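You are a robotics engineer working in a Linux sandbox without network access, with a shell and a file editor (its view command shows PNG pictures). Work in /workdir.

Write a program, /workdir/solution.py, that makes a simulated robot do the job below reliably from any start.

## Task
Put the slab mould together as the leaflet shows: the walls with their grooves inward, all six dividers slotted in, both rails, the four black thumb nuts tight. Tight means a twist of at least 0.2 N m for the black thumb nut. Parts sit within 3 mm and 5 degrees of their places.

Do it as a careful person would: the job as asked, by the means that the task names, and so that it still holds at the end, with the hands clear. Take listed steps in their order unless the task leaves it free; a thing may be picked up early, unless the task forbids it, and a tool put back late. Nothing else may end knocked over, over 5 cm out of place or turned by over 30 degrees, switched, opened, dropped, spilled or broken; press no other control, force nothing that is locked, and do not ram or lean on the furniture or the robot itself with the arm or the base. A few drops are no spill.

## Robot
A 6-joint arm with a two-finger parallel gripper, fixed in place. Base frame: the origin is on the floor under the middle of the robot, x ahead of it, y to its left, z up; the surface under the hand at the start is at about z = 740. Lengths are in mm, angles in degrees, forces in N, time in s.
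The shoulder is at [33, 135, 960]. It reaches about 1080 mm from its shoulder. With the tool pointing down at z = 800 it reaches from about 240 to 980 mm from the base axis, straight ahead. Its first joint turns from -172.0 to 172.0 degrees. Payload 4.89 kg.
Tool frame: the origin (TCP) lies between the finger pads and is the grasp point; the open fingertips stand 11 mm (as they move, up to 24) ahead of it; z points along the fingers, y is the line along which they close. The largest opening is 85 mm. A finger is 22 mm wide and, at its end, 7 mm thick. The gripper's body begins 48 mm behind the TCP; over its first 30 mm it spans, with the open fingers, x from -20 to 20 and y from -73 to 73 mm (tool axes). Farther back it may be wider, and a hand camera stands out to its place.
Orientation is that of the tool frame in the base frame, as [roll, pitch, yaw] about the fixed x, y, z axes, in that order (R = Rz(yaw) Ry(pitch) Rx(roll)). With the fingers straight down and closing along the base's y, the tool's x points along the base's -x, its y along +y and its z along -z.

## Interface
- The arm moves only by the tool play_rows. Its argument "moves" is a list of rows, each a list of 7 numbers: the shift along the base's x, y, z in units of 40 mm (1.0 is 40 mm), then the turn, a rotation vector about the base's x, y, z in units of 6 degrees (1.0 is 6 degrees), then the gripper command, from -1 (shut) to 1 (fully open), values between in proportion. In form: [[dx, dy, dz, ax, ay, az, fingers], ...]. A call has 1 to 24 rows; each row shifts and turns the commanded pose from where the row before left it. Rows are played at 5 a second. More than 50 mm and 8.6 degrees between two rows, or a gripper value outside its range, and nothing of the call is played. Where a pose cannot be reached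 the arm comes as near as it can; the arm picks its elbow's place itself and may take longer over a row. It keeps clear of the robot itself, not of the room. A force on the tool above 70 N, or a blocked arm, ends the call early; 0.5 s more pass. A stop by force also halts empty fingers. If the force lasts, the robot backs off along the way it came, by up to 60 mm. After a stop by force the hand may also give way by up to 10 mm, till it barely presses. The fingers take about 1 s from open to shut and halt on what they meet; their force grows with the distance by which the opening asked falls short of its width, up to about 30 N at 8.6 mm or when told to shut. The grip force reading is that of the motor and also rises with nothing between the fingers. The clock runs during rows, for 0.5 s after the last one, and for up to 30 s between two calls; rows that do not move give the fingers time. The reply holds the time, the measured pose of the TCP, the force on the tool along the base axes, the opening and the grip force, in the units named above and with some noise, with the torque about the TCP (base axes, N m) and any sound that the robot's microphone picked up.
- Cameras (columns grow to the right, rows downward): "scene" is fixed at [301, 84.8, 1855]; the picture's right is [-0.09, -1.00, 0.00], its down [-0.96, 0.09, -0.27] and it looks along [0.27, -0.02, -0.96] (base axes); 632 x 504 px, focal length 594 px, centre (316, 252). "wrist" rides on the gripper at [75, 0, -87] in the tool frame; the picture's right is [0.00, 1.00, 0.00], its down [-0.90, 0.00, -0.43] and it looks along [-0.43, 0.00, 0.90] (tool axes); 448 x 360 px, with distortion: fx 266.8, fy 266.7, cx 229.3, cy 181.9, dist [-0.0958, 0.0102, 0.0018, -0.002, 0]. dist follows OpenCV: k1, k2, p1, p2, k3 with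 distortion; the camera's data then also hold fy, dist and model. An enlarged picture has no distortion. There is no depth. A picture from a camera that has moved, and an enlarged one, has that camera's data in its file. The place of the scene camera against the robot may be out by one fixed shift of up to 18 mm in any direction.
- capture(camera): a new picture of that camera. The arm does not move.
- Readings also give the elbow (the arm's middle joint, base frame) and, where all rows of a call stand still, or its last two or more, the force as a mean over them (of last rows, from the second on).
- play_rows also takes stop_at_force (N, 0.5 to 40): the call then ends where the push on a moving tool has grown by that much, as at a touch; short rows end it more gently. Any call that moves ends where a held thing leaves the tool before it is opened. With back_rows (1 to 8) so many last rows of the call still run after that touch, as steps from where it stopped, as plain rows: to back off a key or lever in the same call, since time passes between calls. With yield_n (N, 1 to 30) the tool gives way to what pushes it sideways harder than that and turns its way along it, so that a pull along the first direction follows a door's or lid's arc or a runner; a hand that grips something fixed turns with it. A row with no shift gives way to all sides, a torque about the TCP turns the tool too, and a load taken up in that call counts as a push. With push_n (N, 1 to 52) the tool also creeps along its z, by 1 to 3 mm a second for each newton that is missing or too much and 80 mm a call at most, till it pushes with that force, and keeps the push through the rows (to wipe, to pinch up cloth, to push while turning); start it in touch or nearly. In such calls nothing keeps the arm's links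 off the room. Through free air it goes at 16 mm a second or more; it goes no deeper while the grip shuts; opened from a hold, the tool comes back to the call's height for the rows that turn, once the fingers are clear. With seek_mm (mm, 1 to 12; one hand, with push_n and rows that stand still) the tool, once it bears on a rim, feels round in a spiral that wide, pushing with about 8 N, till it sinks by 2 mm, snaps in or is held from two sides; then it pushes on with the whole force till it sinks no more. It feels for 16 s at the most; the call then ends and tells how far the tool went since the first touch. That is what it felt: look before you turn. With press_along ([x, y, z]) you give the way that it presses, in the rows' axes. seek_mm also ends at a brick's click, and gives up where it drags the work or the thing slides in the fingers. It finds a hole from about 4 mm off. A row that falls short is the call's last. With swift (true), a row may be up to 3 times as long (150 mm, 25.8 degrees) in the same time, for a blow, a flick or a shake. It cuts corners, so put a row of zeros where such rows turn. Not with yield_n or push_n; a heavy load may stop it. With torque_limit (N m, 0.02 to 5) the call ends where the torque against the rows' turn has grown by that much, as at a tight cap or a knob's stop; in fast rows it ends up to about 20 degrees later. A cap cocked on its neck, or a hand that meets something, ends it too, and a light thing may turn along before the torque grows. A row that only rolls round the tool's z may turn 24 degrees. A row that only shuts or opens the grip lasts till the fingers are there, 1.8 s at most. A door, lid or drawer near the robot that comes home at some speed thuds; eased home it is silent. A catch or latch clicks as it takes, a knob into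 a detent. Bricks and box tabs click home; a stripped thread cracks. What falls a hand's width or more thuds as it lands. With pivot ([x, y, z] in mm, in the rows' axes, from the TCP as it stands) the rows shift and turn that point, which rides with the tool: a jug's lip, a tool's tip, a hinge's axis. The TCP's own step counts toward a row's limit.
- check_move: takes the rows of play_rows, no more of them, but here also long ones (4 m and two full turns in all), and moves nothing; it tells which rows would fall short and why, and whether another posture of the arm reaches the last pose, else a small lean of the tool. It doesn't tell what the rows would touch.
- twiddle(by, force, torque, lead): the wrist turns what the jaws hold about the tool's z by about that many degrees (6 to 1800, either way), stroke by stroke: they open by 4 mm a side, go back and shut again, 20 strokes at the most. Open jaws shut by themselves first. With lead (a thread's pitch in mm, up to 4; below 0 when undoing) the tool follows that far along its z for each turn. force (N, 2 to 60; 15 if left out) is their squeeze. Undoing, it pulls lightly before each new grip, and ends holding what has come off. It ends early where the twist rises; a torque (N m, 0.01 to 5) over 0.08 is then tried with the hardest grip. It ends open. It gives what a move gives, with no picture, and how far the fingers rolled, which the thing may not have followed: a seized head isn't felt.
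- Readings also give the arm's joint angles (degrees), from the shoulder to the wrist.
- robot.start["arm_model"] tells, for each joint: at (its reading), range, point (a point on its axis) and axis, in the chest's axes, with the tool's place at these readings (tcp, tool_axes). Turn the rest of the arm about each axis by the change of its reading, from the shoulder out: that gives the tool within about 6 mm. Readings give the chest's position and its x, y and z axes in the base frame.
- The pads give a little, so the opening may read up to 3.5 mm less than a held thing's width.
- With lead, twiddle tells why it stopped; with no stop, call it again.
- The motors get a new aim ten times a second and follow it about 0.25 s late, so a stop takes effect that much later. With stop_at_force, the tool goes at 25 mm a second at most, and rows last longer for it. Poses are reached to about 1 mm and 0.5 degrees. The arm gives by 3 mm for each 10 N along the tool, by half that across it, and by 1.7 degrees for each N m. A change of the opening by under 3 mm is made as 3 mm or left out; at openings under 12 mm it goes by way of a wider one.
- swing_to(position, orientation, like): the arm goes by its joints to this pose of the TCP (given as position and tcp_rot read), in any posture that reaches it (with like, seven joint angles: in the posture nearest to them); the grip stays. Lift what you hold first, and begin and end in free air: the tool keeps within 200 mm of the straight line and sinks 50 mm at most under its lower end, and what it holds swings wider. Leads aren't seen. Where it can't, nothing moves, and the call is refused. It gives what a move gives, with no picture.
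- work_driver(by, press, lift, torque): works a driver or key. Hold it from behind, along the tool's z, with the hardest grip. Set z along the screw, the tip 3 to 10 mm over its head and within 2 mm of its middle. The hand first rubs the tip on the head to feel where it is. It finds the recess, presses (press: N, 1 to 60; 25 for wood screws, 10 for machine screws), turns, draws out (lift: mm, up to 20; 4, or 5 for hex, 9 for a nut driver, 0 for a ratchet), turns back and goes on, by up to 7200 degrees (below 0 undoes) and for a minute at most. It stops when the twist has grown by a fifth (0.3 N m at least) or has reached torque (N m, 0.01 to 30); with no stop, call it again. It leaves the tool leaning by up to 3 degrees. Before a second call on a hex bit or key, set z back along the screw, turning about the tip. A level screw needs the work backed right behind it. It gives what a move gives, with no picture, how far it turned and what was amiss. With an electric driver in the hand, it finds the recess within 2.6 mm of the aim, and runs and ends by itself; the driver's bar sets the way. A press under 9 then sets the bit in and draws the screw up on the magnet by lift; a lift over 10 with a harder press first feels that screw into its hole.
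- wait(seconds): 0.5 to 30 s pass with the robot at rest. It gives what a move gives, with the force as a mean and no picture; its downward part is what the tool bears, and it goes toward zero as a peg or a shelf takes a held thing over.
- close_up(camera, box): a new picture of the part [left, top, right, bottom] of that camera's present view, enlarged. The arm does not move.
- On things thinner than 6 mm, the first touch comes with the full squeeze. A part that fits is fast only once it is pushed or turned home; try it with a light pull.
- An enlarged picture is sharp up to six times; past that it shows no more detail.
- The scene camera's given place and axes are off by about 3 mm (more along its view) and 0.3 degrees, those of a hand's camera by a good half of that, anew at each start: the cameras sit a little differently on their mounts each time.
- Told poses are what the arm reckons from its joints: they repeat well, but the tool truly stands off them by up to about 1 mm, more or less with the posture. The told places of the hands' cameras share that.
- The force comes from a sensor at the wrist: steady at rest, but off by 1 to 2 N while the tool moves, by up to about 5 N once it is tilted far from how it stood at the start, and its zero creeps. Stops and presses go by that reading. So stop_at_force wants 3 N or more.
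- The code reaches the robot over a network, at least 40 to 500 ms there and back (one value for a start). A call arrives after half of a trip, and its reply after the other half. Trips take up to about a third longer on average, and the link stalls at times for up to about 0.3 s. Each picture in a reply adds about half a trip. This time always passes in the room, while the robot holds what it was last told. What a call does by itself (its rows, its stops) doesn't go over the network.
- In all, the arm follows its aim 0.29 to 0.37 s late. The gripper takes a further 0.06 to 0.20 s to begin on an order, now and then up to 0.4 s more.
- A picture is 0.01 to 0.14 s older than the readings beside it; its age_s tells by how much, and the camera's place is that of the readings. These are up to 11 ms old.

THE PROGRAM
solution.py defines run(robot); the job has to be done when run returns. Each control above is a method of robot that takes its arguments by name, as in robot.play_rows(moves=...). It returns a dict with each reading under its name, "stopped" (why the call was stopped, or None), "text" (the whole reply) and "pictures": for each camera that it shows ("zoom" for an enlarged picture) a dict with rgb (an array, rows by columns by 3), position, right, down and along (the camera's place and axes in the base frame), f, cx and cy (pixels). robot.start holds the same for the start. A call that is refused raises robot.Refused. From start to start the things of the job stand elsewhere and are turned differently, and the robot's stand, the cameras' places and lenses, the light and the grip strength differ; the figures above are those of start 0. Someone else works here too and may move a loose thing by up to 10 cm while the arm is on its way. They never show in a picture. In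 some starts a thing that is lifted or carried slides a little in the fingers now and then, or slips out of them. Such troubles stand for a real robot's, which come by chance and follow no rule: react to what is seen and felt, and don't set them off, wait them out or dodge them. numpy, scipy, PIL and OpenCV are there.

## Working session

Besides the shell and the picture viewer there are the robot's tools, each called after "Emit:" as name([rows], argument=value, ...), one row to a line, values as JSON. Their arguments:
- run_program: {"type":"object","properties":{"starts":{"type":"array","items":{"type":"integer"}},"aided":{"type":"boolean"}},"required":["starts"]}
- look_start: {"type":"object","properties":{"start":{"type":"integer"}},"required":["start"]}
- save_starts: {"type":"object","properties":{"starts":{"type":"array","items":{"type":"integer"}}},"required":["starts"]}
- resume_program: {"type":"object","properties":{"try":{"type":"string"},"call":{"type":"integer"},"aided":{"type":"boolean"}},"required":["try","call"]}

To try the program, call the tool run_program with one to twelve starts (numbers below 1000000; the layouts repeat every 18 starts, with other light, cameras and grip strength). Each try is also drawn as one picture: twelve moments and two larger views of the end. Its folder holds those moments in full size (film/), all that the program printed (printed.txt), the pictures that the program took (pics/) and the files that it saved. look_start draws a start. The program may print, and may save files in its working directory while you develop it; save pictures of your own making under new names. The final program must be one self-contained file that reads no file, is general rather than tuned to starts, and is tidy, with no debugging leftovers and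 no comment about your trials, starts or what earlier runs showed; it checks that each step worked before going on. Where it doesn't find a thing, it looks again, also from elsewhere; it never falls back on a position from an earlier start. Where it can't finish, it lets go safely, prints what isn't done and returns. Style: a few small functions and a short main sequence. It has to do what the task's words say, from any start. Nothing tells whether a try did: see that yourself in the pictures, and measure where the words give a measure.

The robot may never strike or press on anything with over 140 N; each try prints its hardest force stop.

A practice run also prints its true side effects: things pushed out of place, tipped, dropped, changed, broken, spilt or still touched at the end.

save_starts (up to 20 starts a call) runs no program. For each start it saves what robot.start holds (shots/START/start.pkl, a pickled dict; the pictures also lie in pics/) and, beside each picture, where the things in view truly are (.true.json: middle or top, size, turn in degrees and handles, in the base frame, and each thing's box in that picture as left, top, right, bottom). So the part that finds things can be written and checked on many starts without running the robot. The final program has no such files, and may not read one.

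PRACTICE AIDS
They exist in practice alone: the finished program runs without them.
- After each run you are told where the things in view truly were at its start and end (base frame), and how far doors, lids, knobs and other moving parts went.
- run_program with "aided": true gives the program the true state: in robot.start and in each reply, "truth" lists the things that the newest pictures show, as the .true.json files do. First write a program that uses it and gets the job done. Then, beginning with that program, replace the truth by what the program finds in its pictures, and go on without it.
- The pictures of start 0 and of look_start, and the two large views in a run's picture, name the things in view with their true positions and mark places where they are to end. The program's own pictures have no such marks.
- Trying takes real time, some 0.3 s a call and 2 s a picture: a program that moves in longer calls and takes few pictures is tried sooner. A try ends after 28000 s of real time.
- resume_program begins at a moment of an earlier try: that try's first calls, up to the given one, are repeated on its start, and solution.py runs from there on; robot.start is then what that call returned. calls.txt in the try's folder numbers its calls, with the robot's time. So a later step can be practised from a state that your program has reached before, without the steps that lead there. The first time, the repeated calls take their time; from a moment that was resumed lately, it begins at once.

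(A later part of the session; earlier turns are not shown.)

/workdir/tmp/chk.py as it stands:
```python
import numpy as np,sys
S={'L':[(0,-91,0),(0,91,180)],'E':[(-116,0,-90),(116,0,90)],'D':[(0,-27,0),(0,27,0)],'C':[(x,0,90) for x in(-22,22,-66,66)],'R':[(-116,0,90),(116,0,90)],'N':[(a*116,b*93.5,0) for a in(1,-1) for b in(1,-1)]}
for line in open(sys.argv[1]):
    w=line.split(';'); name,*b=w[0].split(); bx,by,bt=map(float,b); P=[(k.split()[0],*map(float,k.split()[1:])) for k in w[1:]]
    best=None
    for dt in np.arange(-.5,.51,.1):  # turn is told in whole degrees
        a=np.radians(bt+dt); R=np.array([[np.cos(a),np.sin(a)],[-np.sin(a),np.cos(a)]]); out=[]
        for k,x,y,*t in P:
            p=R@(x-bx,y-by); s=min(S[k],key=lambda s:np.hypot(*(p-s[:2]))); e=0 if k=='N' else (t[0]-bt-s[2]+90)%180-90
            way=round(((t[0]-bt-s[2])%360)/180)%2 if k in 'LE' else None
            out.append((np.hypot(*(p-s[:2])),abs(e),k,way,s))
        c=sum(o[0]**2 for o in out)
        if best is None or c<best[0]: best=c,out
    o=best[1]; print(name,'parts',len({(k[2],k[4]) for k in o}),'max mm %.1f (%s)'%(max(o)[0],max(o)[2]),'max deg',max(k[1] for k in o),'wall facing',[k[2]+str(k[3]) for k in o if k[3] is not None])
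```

Emit:
run_program(starts=[260,261,262,263,264,265,266,267,268,269,270,271], aided=false)

```text
start 260: the program ran to its end; ended at 1775 s after 875 calls; force stops 0; side effects: none; picture: runs/054_start260/film.png
truly, at the start (base frame, mm): slab mould base middle [418.0, -188.0, 784.0], turned -6.0 degrees; long wall middle [356.0, 265.0, 762.0], turned 142.0 degrees; end wall middle [342.0, -476.0, 762.0], turned 136.0 degrees; long divider middle [639.0, -441.0, 769.0], turned -94.0 degrees; clamp rail middle [645.0, 121.0, 756.0], turned -89.0 degrees; long wall middle [507.0, 111.0, 762.0], turned 94.0 degrees; end wall middle [882.0, -374.0, 762.0], turned -3.0 degrees; long divider middle [673.0, -443.0, 769.0], turned -94.0 degrees; clamp rail middle [699.0, 122.0, 756.0], turned -89.0 degrees; cross divider middle [504.0, -432.0, 769.0], turned -94.0 degrees; cross divider middle [538.0, -434.0, 769.0], turned -94.0 degrees; cross divider middle [572.0, -436.0, 769.0], turned -94.0 degrees; cross divider middle [605.0, -438.0, 769.0], turned -94.0 degrees; black thumb nut middle [692.0, 426.0, 748.0], turned -128.0 degrees; black thumb nut middle [871.0, 209.0, 748.0], turned 171.0 degrees; black thumb nut middle [758.0, 169.0, 748.0], turned -71.0 degrees
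truly, at the end (base frame, mm): slab mould base middle [416.0, -186.0, 784.0], turned -6.0 degrees; long wall middle [426.0, -95.0, 782.0], turned -6.0 degrees; end wall middle [301.0, -174.0, 782.0], turned 84.0 degrees; long divider middle [414.0, -213.0, 782.0], turned -6.0 degrees; clamp rail middle [301.0, -174.0, 809.0], turned -96.0 degrees; long wall middle [407.0, -276.0, 782.0], turned 174.0 degrees; end wall middle [532.0, -198.0, 782.0], turned -96.0 degrees; long divider middle [419.0, -160.0, 782.0], turned -6.0 degrees; clamp rail middle [531.0, -197.0, 809.0], turned -96.0 degrees; cross divider middle [395.0, -184.0, 782.0], turned -96.0 degrees; cross divider middle [438.0, -189.0, 782.0], turned -96.0 degrees; cross divider middle [351.0, -180.0, 782.0], turned -96.0 degrees; cross divider middle [482.0, -193.0, 782.0], turned -96.0 degrees; black thumb nut middle [310.0, -81.0, 822.0], turned -35.0 degrees; black thumb nut middle [522.0, -291.0, 822.0], turned 84.0 degrees; black thumb nut middle [291.0, -267.0, 822.0], turned 151.0 degrees
thumb nut: the thumb nut needs a better grip
The mould is together, and 4 of its 4 nuts are tight.

start 261: the program ran to its end; ended at 1795 s after 809 calls; force stops 0; side effects: none; picture: runs/054_start261/film.png
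truly, at the start (base frame, mm): slab mould base middle [537.0, -104.0, 784.0], turned -91.0 degrees; long wall middle [355.0, 279.0, 762.0], turned -127.0 degrees; end wall middle [674.0, -416.0, 762.0], turned -104.0 degrees; long divider middle [528.0, -404.0, 769.0], turned -108.0 degrees; clamp rail middle [620.0, 166.0, 756.0], turned -90.0 degrees; long wall middle [530.0, 225.0, 762.0], turned 103.0 degrees; end wall middle [830.0, -409.0, 762.0], turned -163.0 degrees; long divider middle [560.0, -415.0, 769.0], turned -108.0 degrees; clamp rail middle [674.0, 166.0, 756.0], turned -90.0 degrees; cross divider middle [399.0, -361.0, 769.0], turned -108.0 degrees; cross divider middle [431.0, -371.0, 769.0], turned -108.0 degrees; cross divider middle [464.0, -382.0, 769.0], turned -108.0 degrees; cross divider middle [496.0, -393.0, 769.0], turned -108.0 degrees; black thumb nut middle [863.0, 287.0, 748.0], turned -70.0 degrees; black thumb nut middle [627.0, 400.0, 748.0], turned -51.0 degrees; black thumb nut middle [790.0, 204.0, 748.0], turned 153.0 degrees
truly, at the end (base frame, mm): slab mould base middle [534.0, -104.0, 784.0], turned -91.0 degrees; long wall middle [625.0, -106.0, 782.0], turned -91.0 degrees; end wall middle [538.0, 12.0, 782.0], turned -2.0 degrees; long divider middle [508.0, -103.0, 782.0], turned -91.0 degrees; clamp rail middle [537.0, 12.0, 809.0], turned 178.0 degrees; long wall middle [443.0, -102.0, 782.0], turned 88.0 degrees; end wall middle [532.0, -220.0, 782.0], turned 178.0 degrees; long divider middle [562.0, -105.0, 782.0], turned -91.0 degrees; clamp rail middle [531.0, -219.0, 809.0], turned 179.0 degrees; cross divider middle [537.0, -38.0, 782.0], turned -2.0 degrees; cross divider middle [536.0, -82.0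, 782.0], turned -2.0 degrees; cross divider middle [534.0, -126.0, 782.0], turned -2.0 degrees; cross divider middle [534.0, -170.0, 782.0], turned -2.0 degrees; black thumb nut middle [438.0, -218.0, 822.0], turned -163.0 degrees; black thumb nut middle [630.0, 10.0, 822.0], turned -118.0 degrees; black thumb nut middle [444.0, 14.0, 822.0], turned 29.0 degrees
The mould is together, and 4 of its 4 nuts are tight.

start 262: the program ran to its end; ended at 2303 s after 895 calls; force stops 0; side effects: none; picture: runs/054_start262/film.png
truly, at the start (base frame, mm): slab mould base middle [620.0, -68.0, 784.0], turned -81.0 degrees; long wall middle [549.0, 307.0, 762.0], turned -95.0 degrees; end wall middle [704.0, -342.0, 762.0], turned -71.0 degrees; long divider middle [536.0, -367.0, 769.0], turned -96.0 degrees; clamp rail middle [627.0, 267.0, 756.0], turned -96.0 degrees; long wall middle [379.0, 107.0, 762.0], turned 89.0 degrees; end wall middle [861.0, -341.0, 762.0], turned -159.0 degrees; long divider middle [570.0, -370.0, 769.0], turned -96.0 degrees; clamp rail middle [680.0, 262.0, 756.0], turned -96.0 degrees; cross divider middle [401.0, -353.0, 769.0], turned -96.0 degrees; cross divider middle [435.0, -356.0, 769.0], turned -96.0 degrees; cross divider middle [468.0, -360.0, 769.0], turned -96.0 degrees; cross divider middle [502.0, -363.0, 769.0], turned -96.0 degrees; black thumb nut middle [631.0, 407.0, 748.0], turned 114.0 degrees; black thumb nut middle [833.0, 261.0, 748.0], turned -78.0 degrees; black thumb nut middle [648.0, 463.0, 748.0], turned -95.0 degrees
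truly, at the end (base frame, mm): slab mould base middle [619.0, -67.0, 784.0], turned -81.0 degrees; long wall middle [710.0, -53.0, 782.0], turned -81.0 degrees; end wall middle [602.0, 48.0, 782.0], turned 9.0 degrees; long divider middle [647.0, -63.0, 782.0], turned -81.0 degrees; clamp rail middle [638.0, -182.0, 809.0], turned -171.0 degrees; long wall middle [530.0, -82.0, 782.0], turned 99.0 degrees; end wall middle [638.0, -182.0, 782.0], turned -171.0 degrees; long divider middle [594.0, -72.0, 782.0], turned -81.0 degrees; clamp rail middle [601.0, 48.0, 809.0], turned -171.0 degrees; cross divider middle [631.0, -133.0, 782.0], turned 9.0 degrees; cross divider middle [610.0, -2.0, 782.0], turned 9.0 degrees; cross divider middle [623.0, -89.0, 782.0], turned 9.0 degrees; cross divider middle [616.0, -45.0, 782.0], turned 9.0 degrees; black thumb nut middle [509.0, 33.0, 822.0], turned 30.0 degrees; black thumb nut middle [730.0, -167.0, 822.0], turned -161.0 degrees; black thumb nut middle [694.0, 62.0, 822.0], turned -179.0 degrees
end wall: the end wall is not down in its seat
The mould is together, and 4 of its 4 nuts are tight.

start 263: the program ran to its end; ended at 1984 s after 822 calls; force stops 0; side effects: none; picture: runs/054_start263/film.png
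truly, at the start (base frame, mm): slab mould base middle [619.0, 144.0, 784.0], turned -179.0 degrees; long wall middle [416.0, 471.0, 762.0], turned -39.0 degrees; end wall middle [790.0, -137.0, 762.0], turned -92.0 degrees; long divider middle [627.0, -135.0, 769.0], turned -85.0 degrees; clamp rail middle [648.0, 475.0, 756.0], turned -78.0 degrees; long wall middle [577.0, 501.0, 762.0], turned 90.0 degrees; end wall middle [936.0, -144.0, 762.0], turned -25.0 degrees; long divider middle [660.0, -132.0, 769.0], turned -85.0 degrees; clamp rail middle [701.0, 486.0, 756.0], turned -78.0 degrees; cross divider middle [491.0, -148.0, 769.0], turned -85.0 degrees; cross divider middle [525.0, -145.0, 769.0], turned -85.0 degrees; cross divider middle [559.0, -141.0, 769.0], turned -85.0 degrees; cross divider middle [593.0, -138.0, 769.0], turned -85.0 degrees; black thumb nut middle [808.0, 575.0, 748.0], turned 69.0 degrees; black thumb nut middle [680.0, 319.0, 748.0], turned 70.0 degrees; black thumb nut middle [618.0, 312.0, 748.0], turned -9.0 degrees
truly, at the end (base frame, mm): slab mould base middle [618.0, 144.0, 784.0], turned -178.0 degrees; long wall middle [620.0, 53.0, 782.0], turned -179.0 degrees; end wall middle [735.0, 146.0, 782.0], turned -89.0 degrees; long divider middle [620.0, 117.0, 782.0], turned 1.0 degrees; clamp rail middle [734.0, 147.0, 809.0], turned 91.0 degrees; long wall middle [616.0, 235.0, 782.0], turned 2.0 degrees; end wall middle [502.0, 141.0, 782.0], turned 91.0 degrees; long divider middle [618.0, 170.0, 782.0], turned 1.0 degrees; clamp rail middle [502.0, 140.0, 809.0], turned 92.0 degrees; cross divider middle [553.0, 142.0, 782.0], turned -88.0 degrees; cross divider middle [684.0, 145.0, 782.0], turned -88.0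 degrees; cross divider middle [596.0, 143.0, 782.0], turned -88.0 degrees; cross divider middle [640.0, 144.0, 782.0], turned -88.0 degrees; black thumb nut middle [736.0, 53.0, 822.0], turned -134.0 degrees; black thumb nut middle [499.0, 234.0, 822.0], turned -18.0 degrees; black thumb nut middle [731.0, 240.0, 822.0], turned -97.0 degrees
thumb nut: the thumb nut needs a better grip
The mould is together, and 4 of its 4 nuts are tight.

start 264: the program ran to its end; ended at 2070 s after 846 calls; force stops 0; side effects: none; picture: runs/054_start264/film.png
truly, at the start (base frame, mm): slab mould base middle [620.0, -82.0, 784.0], turned -6.0 degrees; long wall middle [470.0, 286.0, 762.0], turned -107.0 degrees; end wall middle [772.0, -374.0, 762.0], turned -70.0 degrees; long divider middle [652.0, -350.0, 769.0], turned -73.0 degrees; clamp rail middle [716.0, 250.0, 756.0], turned -90.0 degrees; long wall middle [600.0, 213.0, 762.0], turned -86.0 degrees; end wall middle [886.0, -382.0, 762.0], turned 71.0 degrees; long divider middle [685.0, -340.0, 769.0], turned -73.0 degrees; clamp rail middle [770.0, 250.0, 756.0], turned -90.0 degrees; cross divider middle [522.0, -389.0, 769.0], turned -73.0 degrees; cross divider middle [555.0, -380.0, 769.0], turned -73.0 degrees; cross divider middle [587.0, -370.0, 769.0], turned -73.0 degrees; cross divider middle [620.0, -360.0, 769.0], turned -73.0 degrees; black thumb nut middle [724.0, 85.0, 748.0], turned 26.0 degrees; black thumb nut middle [793.0, 424.0, 748.0], turned 72.0 degrees; black thumb nut middle [673.0, 411.0, 748.0], turned -6.0 degrees
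truly, at the end (base frame, mm): slab mould base middle [619.0, -81.0, 784.0], turned -5.0 degrees; long wall middle [628.0, 9.0, 782.0], turned -5.0 degrees; end wall middle [503.0, -70.0, 782.0], turned 85.0 degrees; long divider middle [622.0, -55.0, 782.0], turned -5.0 degrees; clamp rail middle [504.0, -70.0, 809.0], turned 85.0 degrees; long wall middle [610.0, -172.0, 782.0], turned 175.0 degrees; end wall middle [735.0, -92.0, 782.0], turned -96.0 degrees; long divider middle [617.0, -109.0, 782.0], turned -5.0 degrees; clamp rail middle [735.0, -92.0, 809.0], turned 85.0 degrees; cross divider middle [685.0, -88.0, 782.0], turned -96.0 degrees; cross divider middle [554.0, -76.0, 782.0], turned -96.0 degrees; cross divider middle [641.0, -84.0, 782.0], turned -96.0 degrees; cross divider middle [597.0, -80.0, 782.0], turned -96.0 degrees; black thumb nut middle [743.0, 1.0, 822.0], turned -67.0 degrees; black thumb nut middle [512.0, 23.0, 822.0], turned 9.0 degrees; black thumb nut middle [725.0, -185.0, 822.0], turned -103.0 degrees
long wall: the fingers met something
The mould is together, and 4 of its 4 nuts are tight.

start 265: the program ran to its end; ended at 1941 s after 889 calls; force stops 0; side effects: none; picture: runs/054_start265/film.png
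truly, at the start (base frame, mm): slab mould base middle [590.0, -15.0, 784.0], turned -173.0 degrees; long wall middle [496.0, 290.0, 762.0], turned -72.0 degrees; end wall middle [754.0, -258.0, 762.0], turned -78.0 degrees; long divider middle [652.0, -333.0, 769.0], turned -101.0 degrees; clamp rail middle [667.0, 322.0, 756.0], turned -97.0 degrees; long wall middle [586.0, 347.0, 762.0], turned 91.0 degrees; end wall middle [872.0, -351.0, 762.0], turned -44.0 degrees; long divider middle [685.0, -339.0, 769.0], turned -101.0 degrees; clamp rail middle [720.0, 315.0, 756.0], turned -97.0 degrees; cross divider middle [518.0, -306.0, 769.0], turned -101.0 degrees; cross divider middle [552.0, -313.0, 769.0], turned -101.0 degrees; cross divider middle [585.0, -319.0, 769.0], turned -101.0 degrees; cross divider middle [618.0, -326.0, 769.0], turned -101.0 degrees; black thumb nut middle [754.0, 158.0, 748.0], turned 34.0 degrees; black thumb nut middle [836.0, 207.0, 748.0], turned -36.0 degrees; black thumb nut middle [869.0, 271.0, 748.0], turned -135.0 degrees
truly, at the end (base frame, mm): slab mould base middle [588.0, -14.0, 784.0], turned -173.0 degrees; long wall middle [577.0, 75.0, 782.0], turned 7.0 degrees; end wall middle [704.0, -1.0, 782.0], turned -83.0 degrees; long divider middle [586.0, 11.0, 782.0], turned 7.0 degrees; clamp rail middle [703.0, -1.0, 809.0], turned 97.0 degrees; long wall middle [599.0, -106.0, 782.0], turned -173.0 degrees; end wall middle [473.0, -29.0, 782.0], turned 97.0 degrees; long divider middle [592.0, -42.0, 782.0], turned 7.0 degrees; clamp rail middle [473.0, -29.0, 809.0], turned 97.0 degrees; cross divider middle [610.0, -13.0, 782.0], turned -83.0 degrees; cross divider middle [567.0, -18.0, 782.0], turned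 -83.0 degrees; cross divider middle [655.0, -8.0, 782.0], turned -83.0 degrees; cross divider middle [523.0, -23.0, 782.0], turned -83.0 degrees; black thumb nut middle [692.0, 92.0, 822.0], turned 9.0 degrees; black thumb nut middle [462.0, 64.0, 822.0], turned 175.0 degrees; black thumb nut middle [715.0, -93.0, 822.0], turned 163.0 degrees
long wall: stopped in row 9: the held thing left the tool
thumb nut: stopped in row 5: the held thing left the tool
The mould is together, and 4 of its 4 nuts are tight.

start 266: the program ran to its end; ended at 2265 s after 819 calls; force stops 0; side effects: none; picture: runs/054_start266/film.png
truly, at the start (base frame, mm): slab mould base middle [597.0, -174.0, 784.0], turned -88.0 degrees; long wall middle [405.0, 119.0, 762.0], turned 130.0 degrees; end wall middle [775.0, -213.0, 762.0], turned 95.0 degrees; long divider middle [642.0, -480.0, 769.0], turned -56.0 degrees; clamp rail middle [636.0, 105.0, 756.0], turned -83.0 degrees; long wall middle [557.0, 183.0, 762.0], turned 92.0 degrees; end wall middle [857.0, -489.0, 762.0], turned 25.0 degrees; long divider middle [671.0, -462.0, 769.0], turned -56.0 degrees; clamp rail middle [690.0, 112.0, 756.0], turned -83.0 degrees; cross divider middle [529.0, -556.0, 769.0], turned -56.0 degrees; cross divider middle [557.0, -537.0, 769.0], turned -56.0 degrees; cross divider middle [586.0, -518.0, 769.0], turned -56.0 degrees; cross divider middle [614.0, -499.0, 769.0], turned -56.0 degrees; black thumb nut middle [772.0, -79.0, 748.0], turned 121.0 degrees; black thumb nut middle [789.0, 49.0, 748.0], turned -94.0 degrees; black thumb nut middle [552.0, 6.0, 748.0], turned -5.0 degrees
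truly, at the end (base frame, mm): slab mould base middle [596.0, -174.0, 784.0], turned -88.0 degrees; long wall middle [506.0, -177.0, 782.0], turned 92.0 degrees; end wall middle [594.0, -58.0, 782.0], turned 2.0 degrees; long divider middle [624.0, -173.0, 782.0], turned -88.0 degrees; clamp rail middle [593.0, -58.0, 809.0], turned 2.0 degrees; long wall middle [688.0, -171.0, 782.0], turned -88.0 degrees; end wall middle [600.0, -290.0, 782.0], turned -178.0 degrees; long divider middle [570.0, -175.0, 782.0], turned -88.0 degrees; clamp rail middle [600.0, -290.0, 809.0], turned 1.0 degrees; cross divider middle [600.0, -240.0, 782.0], turned 2.0 degrees; cross divider middle [596.0, -108.0, 782.0], turned 2.0 degrees; cross divider middle [598.0, -196.0, 782.0], turned 2.0 degrees; cross divider middle [597.0, -152.0, 782.0], turned 1.0 degrees; black thumb nut middle [499.0, -61.0, 822.0], turned 62.0 degrees; black thumb nut middle [506.0, -292.0, 822.0], turned -166.0 degrees; black thumb nut middle [693.0, -287.0, 822.0], turned -1.0 degrees
The mould is together, and 4 of its 4 nuts are tight.

start 267: the program ran to its end; ended at 2390 s after 1153 calls; force stops 0; side effects: none; picture: runs/054_start267/film.png
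truly, at the start (base frame, mm): slab mould base middle [514.0, -182.0, 784.0], turned -179.0 degrees; long wall middle [520.0, 100.0, 762.0], turned 123.0 degrees; end wall middle [818.0, -430.0, 762.0], turned 94.0 degrees; long divider middle [605.0, -545.0, 769.0], turned -102.0 degrees; clamp rail middle [717.0, 117.0, 756.0], turned -89.0 degrees; long wall middle [658.0, 115.0, 762.0], turned 88.0 degrees; end wall middle [754.0, -143.0, 762.0], turned -63.0 degrees; long divider middle [638.0, -552.0, 769.0], turned -102.0 degrees; clamp rail middle [771.0, 118.0, 756.0], turned -89.0 degrees; cross divider middle [472.0, -516.0, 769.0], turned -102.0 degrees; cross divider middle [505.0, -523.0, 769.0], turned -102.0 degrees; cross divider middle [538.0, -531.0, 769.0], turned -102.0 degrees; cross divider middle [572.0, -538.0, 769.0], turned -102.0 degrees; black thumb nut middle [964.0, 134.0, 748.0], turned -163.0 degrees; black thumb nut middle [854.0, 65.0, 748.0], turned 173.0 degrees; black thumb nut middle [910.0, 51.0, 748.0], turned -141.0 degrees
truly, at the end (base frame, mm): slab mould base middle [513.0, -181.0, 784.0], turned -179.0 degrees; long wall middle [512.0, -89.0, 782.0], turned 1.0 degrees; end wall middle [397.0, -183.0, 782.0], turned 90.0 degrees; long divider middle [512.0, -154.0, 782.0], turned 1.0 degrees; clamp rail middle [628.0, -179.0, 809.0], turned -89.0 degrees; long wall middle [513.0, -272.0, 782.0], turned -179.0 degrees; end wall middle [628.0, -179.0, 782.0], turned -90.0 degrees; long divider middle [513.0, -208.0, 782.0], turned 1.0 degrees; clamp rail middle [397.0, -182.0, 809.0], turned -89.0 degrees; cross divider middle [534.0, -181.0, 782.0], turned -89.0 degrees; cross divider middle [491.0, -182.0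, 782.0], turned -89.0 degrees; cross divider middle [579.0, -180.0, 782.0], turned -89.0 degrees; cross divider middle [447.0, -182.0, 782.0], turned 91.0 degrees; black thumb nut middle [395.0, -89.0, 822.0], turned -55.0 degrees; black thumb nut middle [398.0, -276.0, 822.0], turned 98.0 degrees; black thumb nut middle [627.0, -85.0, 822.0], turned 101.0 degrees
cross divider: stopped in row 3: the held thing left the tool
cross divider: stopped in row 1: the held thing left the tool
cross divider: stopped in row 9: the held thing left the tool
cross divider: the cross divider is not as it was
cross divider: the cross divider is not as it was
thumb nut: the fingers missed the thumb nut
thumb nut: the thumb nut needs a better grip
The mould is together, and 4 of its 4 nuts are tight.

start 268: the program ran to its end; ended at 1775 s after 816 calls; force stops 0; side effects: none; picture: runs/054_start268/film.png
truly, at the start (base frame, mm): slab mould base middle [616.0, -276.0, 784.0], turned -166.0 degrees; long wall middle [512.0, -34.0, 762.0], turned -172.0 degrees; end wall middle [831.0, -488.0, 762.0], turned 86.0 degrees; long divider middle [734.0, -552.0, 769.0], turned -91.0 degrees; clamp rail middle [701.0, 69.0, 756.0], turned -91.0 degrees; long wall middle [964.0, 125.0, 762.0], turned 95.0 degrees; end wall middle [892.0, -552.0, 762.0], turned -90.0 degrees; long divider middle [768.0, -552.0, 769.0], turned -91.0 degrees; clamp rail middle [755.0, 69.0, 756.0], turned -91.0 degrees; cross divider middle [598.0, -550.0, 769.0], turned -91.0 degrees; cross divider middle [632.0, -550.0, 769.0], turned -91.0 degrees; cross divider middle [666.0, -551.0, 769.0], turned -91.0 degrees; cross divider middle [700.0, -551.0, 769.0], turned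 -91.0 degrees; black thumb nut middle [610.0, 185.0, 748.0], turned -94.0 degrees; black thumb nut middle [754.0, -87.0, 748.0], turned 129.0 degrees; black thumb nut middle [823.0, -146.0, 748.0], turned 2.0 degrees
truly, at the end (base frame, mm): slab mould base middle [615.0, -275.0, 784.0], turned -166.0 degrees; long wall middle [592.0, -187.0, 782.0], turned 14.0 degrees; end wall middle [727.0, -247.0, 782.0], turned -76.0 degrees; long divider middle [608.0, -250.0, 782.0], turned 14.0 degrees; clamp rail middle [727.0, -247.0, 809.0], turned -76.0 degrees; long wall middle [637.0, -364.0, 782.0], turned -166.0 degrees; end wall middle [503.0, -304.0, 782.0], turned 104.0 degrees; long divider middle [621.0, -302.0, 782.0], turned 14.0 degrees; clamp rail middle [502.0, -305.0, 809.0], turned -76.0 degrees; cross divider middle [636.0, -271.0, 782.0], turned -76.0 degrees; cross divider middle [593.0, -282.0, 782.0], turned -76.0 degrees; cross divider middle [679.0, -259.0, 782.0], turned -76.0 degrees; cross divider middle [551.0, -293.0, 782.0], turned -76.0 degrees; black thumb nut middle [750.0, -337.0, 822.0], turned -177.0 degrees; black thumb nut middle [526.0, -395.0, 822.0], turned 36.0 degrees; black thumb nut middle [704.0, -156.0, 822.0], turned -52.0 degrees
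end wall: the end wall needs a better grip
The mould is together, and 4 of its 4 nuts are tight.

start 269: the program ran to its end; ended at 2075 s after 877 calls; force stops 0; side effects: none; picture: runs/054_start269/film.png
truly, at the start (base frame, mm): slab mould base middle [600.0, -397.0, 784.0], turned -147.0 degrees; long wall middle [519.0, -171.0, 762.0], turned 56.0 degrees; end wall middle [455.0, -661.0, 762.0], turned -136.0 degrees; long divider middle [366.0, -601.0, 769.0], turned -139.0 degrees; clamp rail middle [842.0, -170.0, 756.0], turned -136.0 degrees; long wall middle [1070.0, -255.0, 762.0], turned 128.0 degrees; end wall middle [505.0, -723.0, 762.0], turned -126.0 degrees; long divider middle [389.0, -627.0, 769.0], turned -139.0 degrees; clamp rail middle [879.0, -209.0, 756.0], turned -136.0 degrees; cross divider middle [277.0, -498.0, 769.0], turned -139.0 degrees; cross divider middle [300.0, -524.0, 769.0], turned -139.0 degrees; cross divider middle [322.0, -549.0, 769.0], turned -139.0 degrees; cross divider middle [344.0, -575.0, 769.0], turned -139.0 degrees; black thumb nut middle [764.0, -117.0, 748.0], turned 163.0 degrees; black thumb nut middle [797.0, -75.0, 748.0], turned 0.0 degrees; black thumb nut middle [669.0, -123.0, 748.0], turned -38.0 degrees
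truly, at the end (base frame, mm): slab mould base middle [600.0, -396.0, 784.0], turned -147.0 degrees; long wall middle [550.0, -319.0, 782.0], turned 33.0 degrees; end wall middle [698.0, -334.0, 782.0], turned -57.0 degrees; long divider middle [585.0, -375.0, 782.0], turned 33.0 degrees; clamp rail middle [698.0, -334.0, 809.0], turned 123.0 degrees; long wall middle [650.0, -473.0, 782.0], turned -147.0 degrees; end wall middle [503.0, -460.0, 782.0], turned 123.0 degrees; long divider middle [615.0, -420.0, 782.0], turned 33.0 degrees; clamp rail middle [503.0, -460.0, 809.0], turned 123.0 degrees; cross divider middle [545.0, -433.0, 782.0], turned -57.0 degrees; cross divider middle [656.0, -362.0, 782.0], turned -57.0 degrees; cross divider middle [582.0, -409.0, 782.0], turned -57.0 degrees; cross divider middle [618.0, -385.0, 782.0], turned -57.0 degrees; black thumb nut middle [451.0, -381.0, 822.0], turned 76.0 degrees; black thumb nut middle [748.0, -411.0, 822.0], turned -54.0 degrees; black thumb nut middle [646.0, -255.0, 822.0], turned -83.0 degrees
long wall: the long wall needs a better grip
The mould is together, and 4 of its 4 nuts are tight.

start 270: the program ran to its end; ended at 1981 s after 809 calls; force stops 0; side effects: none; picture: runs/054_start270/film.png
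truly, at the start (base frame, mm): slab mould base middle [625.0, 45.0, 784.0], turned 91.0 degrees; long wall middle [472.0, 322.0, 762.0], turned -90.0 degrees; end wall middle [741.0, -273.0, 762.0], turned -69.0 degrees; long divider middle [614.0, -294.0, 769.0], turned -103.0 degrees; clamp rail middle [711.0, 315.0, 756.0], turned -75.0 degrees; long wall middle [587.0, 364.0, 762.0], turned 83.0 degrees; end wall middle [910.0, -232.0, 762.0], turned -50.0 degrees; long divider middle [648.0, -301.0, 769.0], turned -103.0 degrees; clamp rail middle [763.0, 329.0, 756.0], turned -75.0 degrees; cross divider middle [482.0, -264.0, 769.0], turned -103.0 degrees; cross divider middle [515.0, -271.0, 769.0], turned -103.0 degrees; cross divider middle [548.0, -279.0, 769.0], turned -103.0 degrees; cross divider middle [581.0, -286.0, 769.0], turned -103.0 degrees; black thumb nut middle [849.0, 459.0, 748.0], turned -30.0 degrees; black thumb nut middle [813.0, 533.0, 748.0], turned 155.0 degrees; black thumb nut middle [845.0, 287.0, 748.0], turned 120.0 degrees
truly, at the end (base frame, mm): slab mould base middle [624.0, 46.0, 784.0], turned 91.0 degrees; long wall middle [533.0, 45.0, 782.0], turned 91.0 degrees; end wall middle [623.0, 161.0, 782.0], turned 0.0 degrees; long divider middle [597.0, 45.0, 782.0], turned -89.0 degrees; clamp rail middle [622.0, 162.0, 809.0], turned -180.0 degrees; long wall middle [715.0, 47.0, 782.0], turned -89.0 degrees; end wall middle [625.0, -70.0, 782.0], turned -180.0 degrees; long divider middle [651.0, 45.0, 782.0], turned -89.0 degrees; clamp rail middle [625.0, -70.0, 809.0], turned -180.0 degrees; cross divider middle [625.0, -21.0, 782.0], turned 0.0 degrees; cross divider middle [623.0, 112.0, 782.0], turned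 0.0 degrees; cross divider middle [624.0, 67.0, 782.0], turned 0.0 degrees; cross divider middle [625.0, 24.0, 782.0], turned 0.0 degrees; black thumb nut middle [531.0, -71.0, 822.0], turned 105.0 degrees; black thumb nut middle [716.0, 163.0, 822.0], turned -40.0 degrees; black thumb nut middle [718.0, -69.0, 822.0], turned 53.0 degrees
thumb nut: the thumb nut needs a better grip
thumb nut: the thumb nut needs a better grip
The mould is together, and 4 of its 4 nuts are tight.

start 271: the program ran to its end; ended at 1846 s after 769 calls; force stops 0; side effects: none; picture: runs/054_start271/film.png
truly, at the start (base frame, mm): slab mould base middle [602.0, -30.0, 784.0], turned -87.0 degrees; long wall middle [411.0, 308.0, 762.0], turned 62.0 degrees; end wall middle [772.0, -288.0, 762.0], turned -81.0 degrees; long divider middle [655.0, -320.0, 769.0], turned -89.0 degrees; clamp rail middle [681.0, 280.0, 756.0], turned -78.0 degrees; long wall middle [569.0, 300.0, 762.0], turned 91.0 degrees; end wall middle [878.0, -322.0, 762.0], turned -80.0 degrees; long divider middle [689.0, -320.0, 769.0], turned -89.0 degrees; clamp rail middle [734.0, 291.0, 756.0], turned -78.0 degrees; cross divider middle [519.0, -322.0, 769.0], turned -89.0 degrees; cross divider middle [553.0, -321.0, 769.0], turned -89.0 degrees; cross divider middle [587.0, -321.0, 769.0], turned -89.0 degrees; cross divider middle [621.0, -321.0, 769.0], turned -89.0 degrees; black thumb nut middle [774.0, 492.0, 748.0], turned 95.0 degrees; black thumb nut middle [830.0, 270.0, 748.0], turned -161.0 degrees; black thumb nut middle [783.0, 55.0, 748.0], turned -3.0 degrees
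truly, at the end (base frame, mm): slab mould base middle [601.0, -30.0, 784.0], turned -86.0 degrees; long wall middle [692.0, -24.0, 782.0], turned -86.0 degrees; long divider middle [574.0, -31.0, 782.0], turned -86.0 degrees; clamp rail middle [593.0, 86.0, 809.0], turned -177.0 degrees; long wall middle [510.0, -35.0, 782.0], turned 94.0 degrees; end wall middle [608.0, -145.0, 782.0], turned -177.0 degrees; long divider middle [628.0, -28.0, 782.0], turned -86.0 degrees; clamp rail middle [608.0, -145.0, 809.0], turned 4.0 degrees; cross divider middle [605.0, -95.0, 782.0], turned 3.0 degrees; cross divider middle [597.0, 37.0, 782.0], turned 3.0 degrees; cross divider middle [600.0, -8.0, 782.0], turned 3.0 degrees; cross divider middle [603.0, -51.0, 782.0], turned 3.0 degrees; black thumb nut middle [687.0, 92.0, 822.0], turned 39.0 degrees; black thumb nut middle [500.0, 80.0, 822.0], turned 172.0 degrees; black thumb nut middle [701.0, -140.0, 822.0], turned -58.0 degrees; black thumb nut middle [515.0, -151.0, 822.0], turned 118.0 degrees
The mould is together, and 4 of its 4 nuts are tight.
```

```bash
cd /workdir && cat > tmp/e054.txt <<'E'
260 416 -186 -6;L 426 -95 -6;E 301 -174 84;D 414 -213 -6;R 301 -174 -96;L 407 -276 174;E 532 -198 -96;D 419 -160 -6;R 531 -197 -96;C 395 -184 -96;C 438 -189 -96;C 351 -180 -96;C 482 -193 -96;N 310 -81;N 522 -291;N 291 -267
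261 534 -104 -91;L 625 -106 -91;E 538 12 -2;D 508 -103 -91;R 537 12 178;L 443 -102 88;E 532 -220 178;D 562 -105 -91;R 531 -219 179;C 537 -38 -2;C 536 -82 -2;C 534 -126 -2;C 534 -170 -2;N 438 -218;N 630 10;N 444 14
262 619 -67 -81;L 710 -53 -81;E 602 48 9;D 647 -63 -81;R 638 -182 -171;L 530 -82 99;E 638 -182 -171;D 594 -72 -81;R 601 48 -171;C 631 -133 9;C 610 -2 9;C 623 -89 9;C 616 -45 9;N 509 33;N 730 -167;N 694 62
263 618 144 -178;L 620 53 -179;E 735 146 -89;D 620 117 1;R 734 147 91;L 616 235 2;E 502 141 91;D 618 170 1;R 502 140 92;C 553 142 -88;C 684 145 -88;C 596 143 -88;C 640 144 -88;N 736 53;N 499 234;N 731 240
264 619 -81 -5;L 628 9 -5;E 503 -70 85;D 622 -55 -5;R 504 -70 85;L 610 -172 175;E 735 -92 -96;D 617 -109 -5;R 735 -92 85;C 685 -88 -96;C 554 -76 -96;C 641 -84 -96;C 597 -80 -96;N 743 1;N 512 23;N 725 -185
265 588 -14 -173;L 577 75 7;E 704 -1 -83;D 586 11 7;R 703 -1 97;L 599 -106 -173;E 473 -29 97;D 592 -42 7;R 473 -29 97;C 610 -13 -83;C 567 -18 -83;C 655 -8 -83;C 523 -23 -83;N 692 92;N 462 64;N 715 -93
266 596 -174 -88;L 506 -177 92;E 594 -58 2;D 624 -173 -88;R 593 -58 2;L 688 -171 -88;E 600 -290 -178;D 570 -175 -88;R 600 -290 1;C 600 -240 2;C 596 -108 2;C 598 -196 2;C 597 -152 1;N 499 -61;N 506 -292;N 693 -287
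267 513 -181 -179;L 512 -89 1;E 397 -183 90;D 512 -154 1;R 628 -179 -89;L 513 -272 -179;E 628 -179 -90;D 513 -208 1;R 397 -182 -89;C 534 -181 -89;C 491 -182 -89;C 579 -180 -89;C 447 -182 91;N 395 -89;N 398 -276;N 627 -85
268 615 -275 -166;L 592 -187 14;E 727 -247 -76;D 608 -250 14;R 727 -247 -76;L 637 -364 -166;E 503 -304 104;D 621 -302 14;R 502 -305 -76;C 636 -271 -76;C 593 -282 -76;C 679 -259 -76;C 551 -293 -76;N 750 -337;N 526 -395;N 704 -156
269 600 -396 -147;L 550 -319 33;E 698 -334 -57;D 585 -375 33;R 698 -334 123;L 650 -473 -147;E 503 -460 123;D 615 -420 33;R 503 -460 123;C 545 -433 -57;C 656 -362 -57;C 582 -409 -57;C 618 -385 -57;N 451 -381;N 748 -411;N 646 -255
270 624 46 91;L 533 45 91;E 623 161 0;D 597 45 -89;R 622 162 -180;L 715 47 -89;E 625 -70 -180;D 651 45 -89;R 625 -70 -180;C 625 -21 0;C 623 112 0;C 624 67 0;C 625 24 0;N 531 -71;N 716 163;N 718 -69
271 601 -30 -86;L 692 -24 -86;D 574 -31 -86;R 593 86 -177;L 510 -35 94;E 608 -145 -177;D 628 -28 -86;R 608 -145 4;C 605 -95 3;C 597 37 3;C 600 -8 3;C 603 -51 3;N 687 92;N 500 80;N 701 -140;N 515 -151
E
python3 tmp/chk.py tmp/e054.txt; ls runs/054_start260 runs/054_start260/film; cat tmp/mont.py
```

```text
260 parts 15 max mm 1.0 (C) max deg 0.0 wall facing ['L1', 'E1', 'L1', 'E1']
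261 parts 15 max mm 1.6 (C) max deg 1.0 wall facing ['L1', 'E1', 'L1', 'E1']
262 parts 15 max mm 1.9 (C) max deg 0.0 wall facing ['L1', 'E1', 'L1', 'E1']
263 parts 15 max mm 1.5 (E) max deg 1.0 wall facing ['L1', 'E1', 'L1', 'E1']
264 parts 15 max mm 1.4 (C) max deg 1.0 wall facing ['L1', 'E1', 'L1', 'E1']
265 parts 15 max mm 2.4 (C) max deg 0.0 wall facing ['L1', 'E1', 'L1', 'E1']
266 parts 15 max mm 2.0 (C) max deg 1.0 wall facing ['L1', 'E1', 'L1', 'E1']
267 parts 15 max mm 1.3 (L) max deg 1.0 wall facing ['L1', 'E1', 'L1', 'E1']
268 parts 15 max mm 1.7 (C) max deg 0.0 wall facing ['L1', 'E1', 'L1', 'E1']
269 parts 15 max mm 2.1 (C) max deg 0.0 wall facing ['L1', 'E1', 'L1', 'E1']
270 parts 15 max mm 1.3 (D) max deg 1.0 wall facing ['L1', 'E1', 'L1', 'E1']
271 parts 15 max mm 1.1 (C) max deg 1.0 wall facing ['L1', 'L1', 'E1']
runs/054_start260:
calls.txt
film
film.png
pics
printed.txt
solution.py

runs/054_start260/film:
00_0s.png
01_40s.png
02_114s.png
03_164s.png
04_241s.png
05_379s.png
06_523s.png
07_802s.png
08_1023s.png
09_1241s.png
10_1542s.png
11_1775s.png
import sys,cv2,numpy as np
out,*fs=sys.argv[1:]
ims=[cv2.resize(cv2.imread(f),(448,360)) for f in fs]
for im,f in zip(ims,fs): cv2.putText(im,f.split('/')[-1],(4,16),0,.5,(0,255,255),1)
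while len(ims)%3: ims.append(np.zeros_like(ims[0]))
cv2.imwrite(out,np.vstack([np.hstack(ims[k:k+3]) for k in range(0,len(ims),3)]))
```

View /workdir/runs/054_start267/film.png

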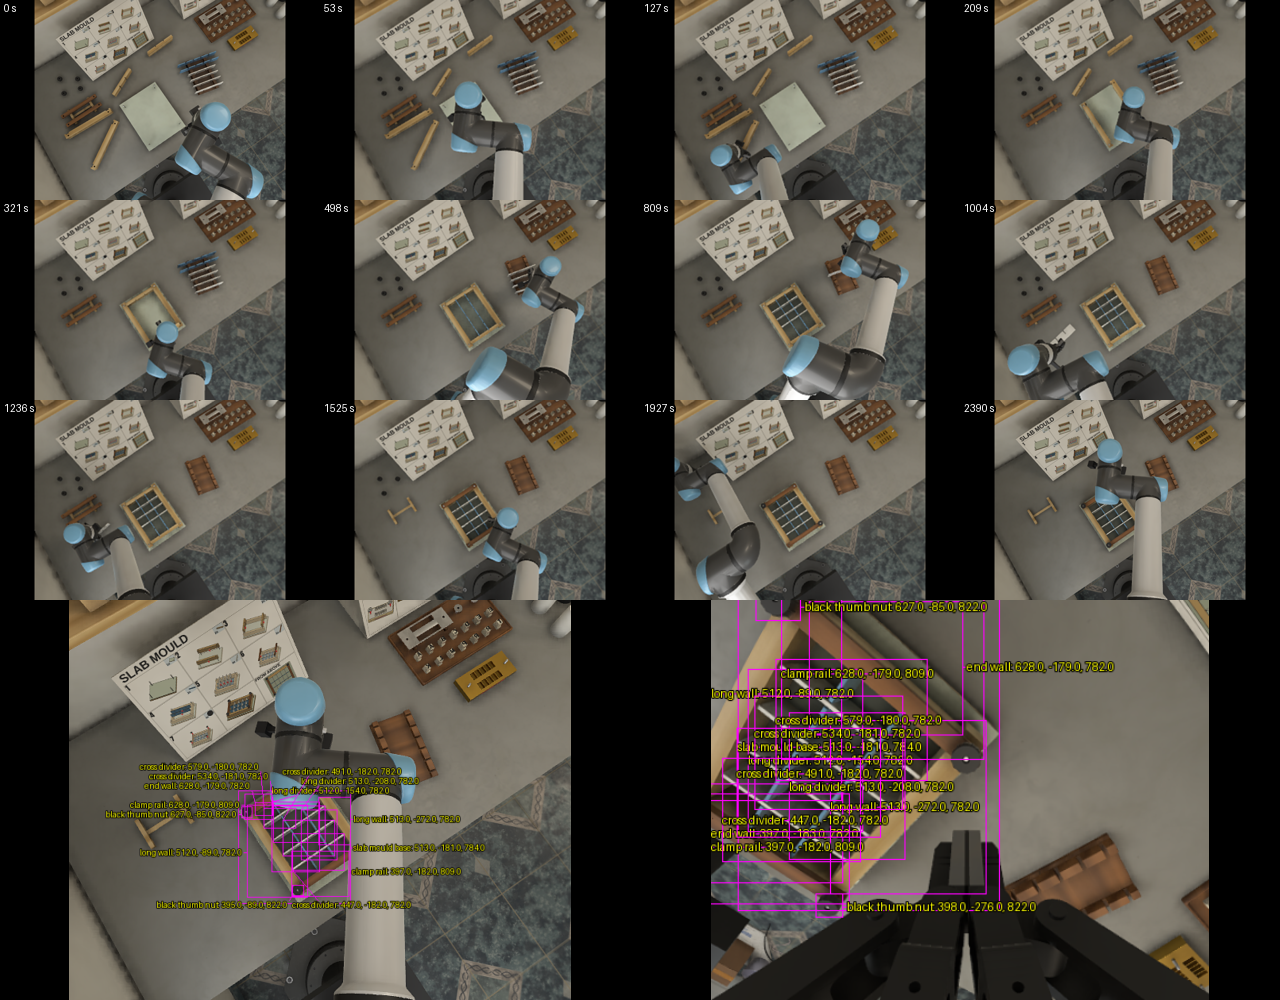

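```bash
cd /workdir && cat > tmp/ends.py <<'E'
import sys,cv2,glob,numpy as np
ims=[]
for d in sorted(glob.glob('runs/%s_start*'%sys.argv[1])):
    im=cv2.imread(d+'/film.png')[600:1000,710:1210]; im=cv2.resize(im,(450,360)); cv2.putText(im,d[-3:],(4,350),0,.9,(255,255,255),2); ims.append(im)
while len(ims)%4: ims.append(np.zeros_like(ims[0]))
cv2.imwrite('tmp/ends.png',np.vstack([np.hstack(ims[k:k+4]) for k in range(0,len(ims),4)]))
E
python3 tmp/ends.py 054
```

```text
(no output)
```

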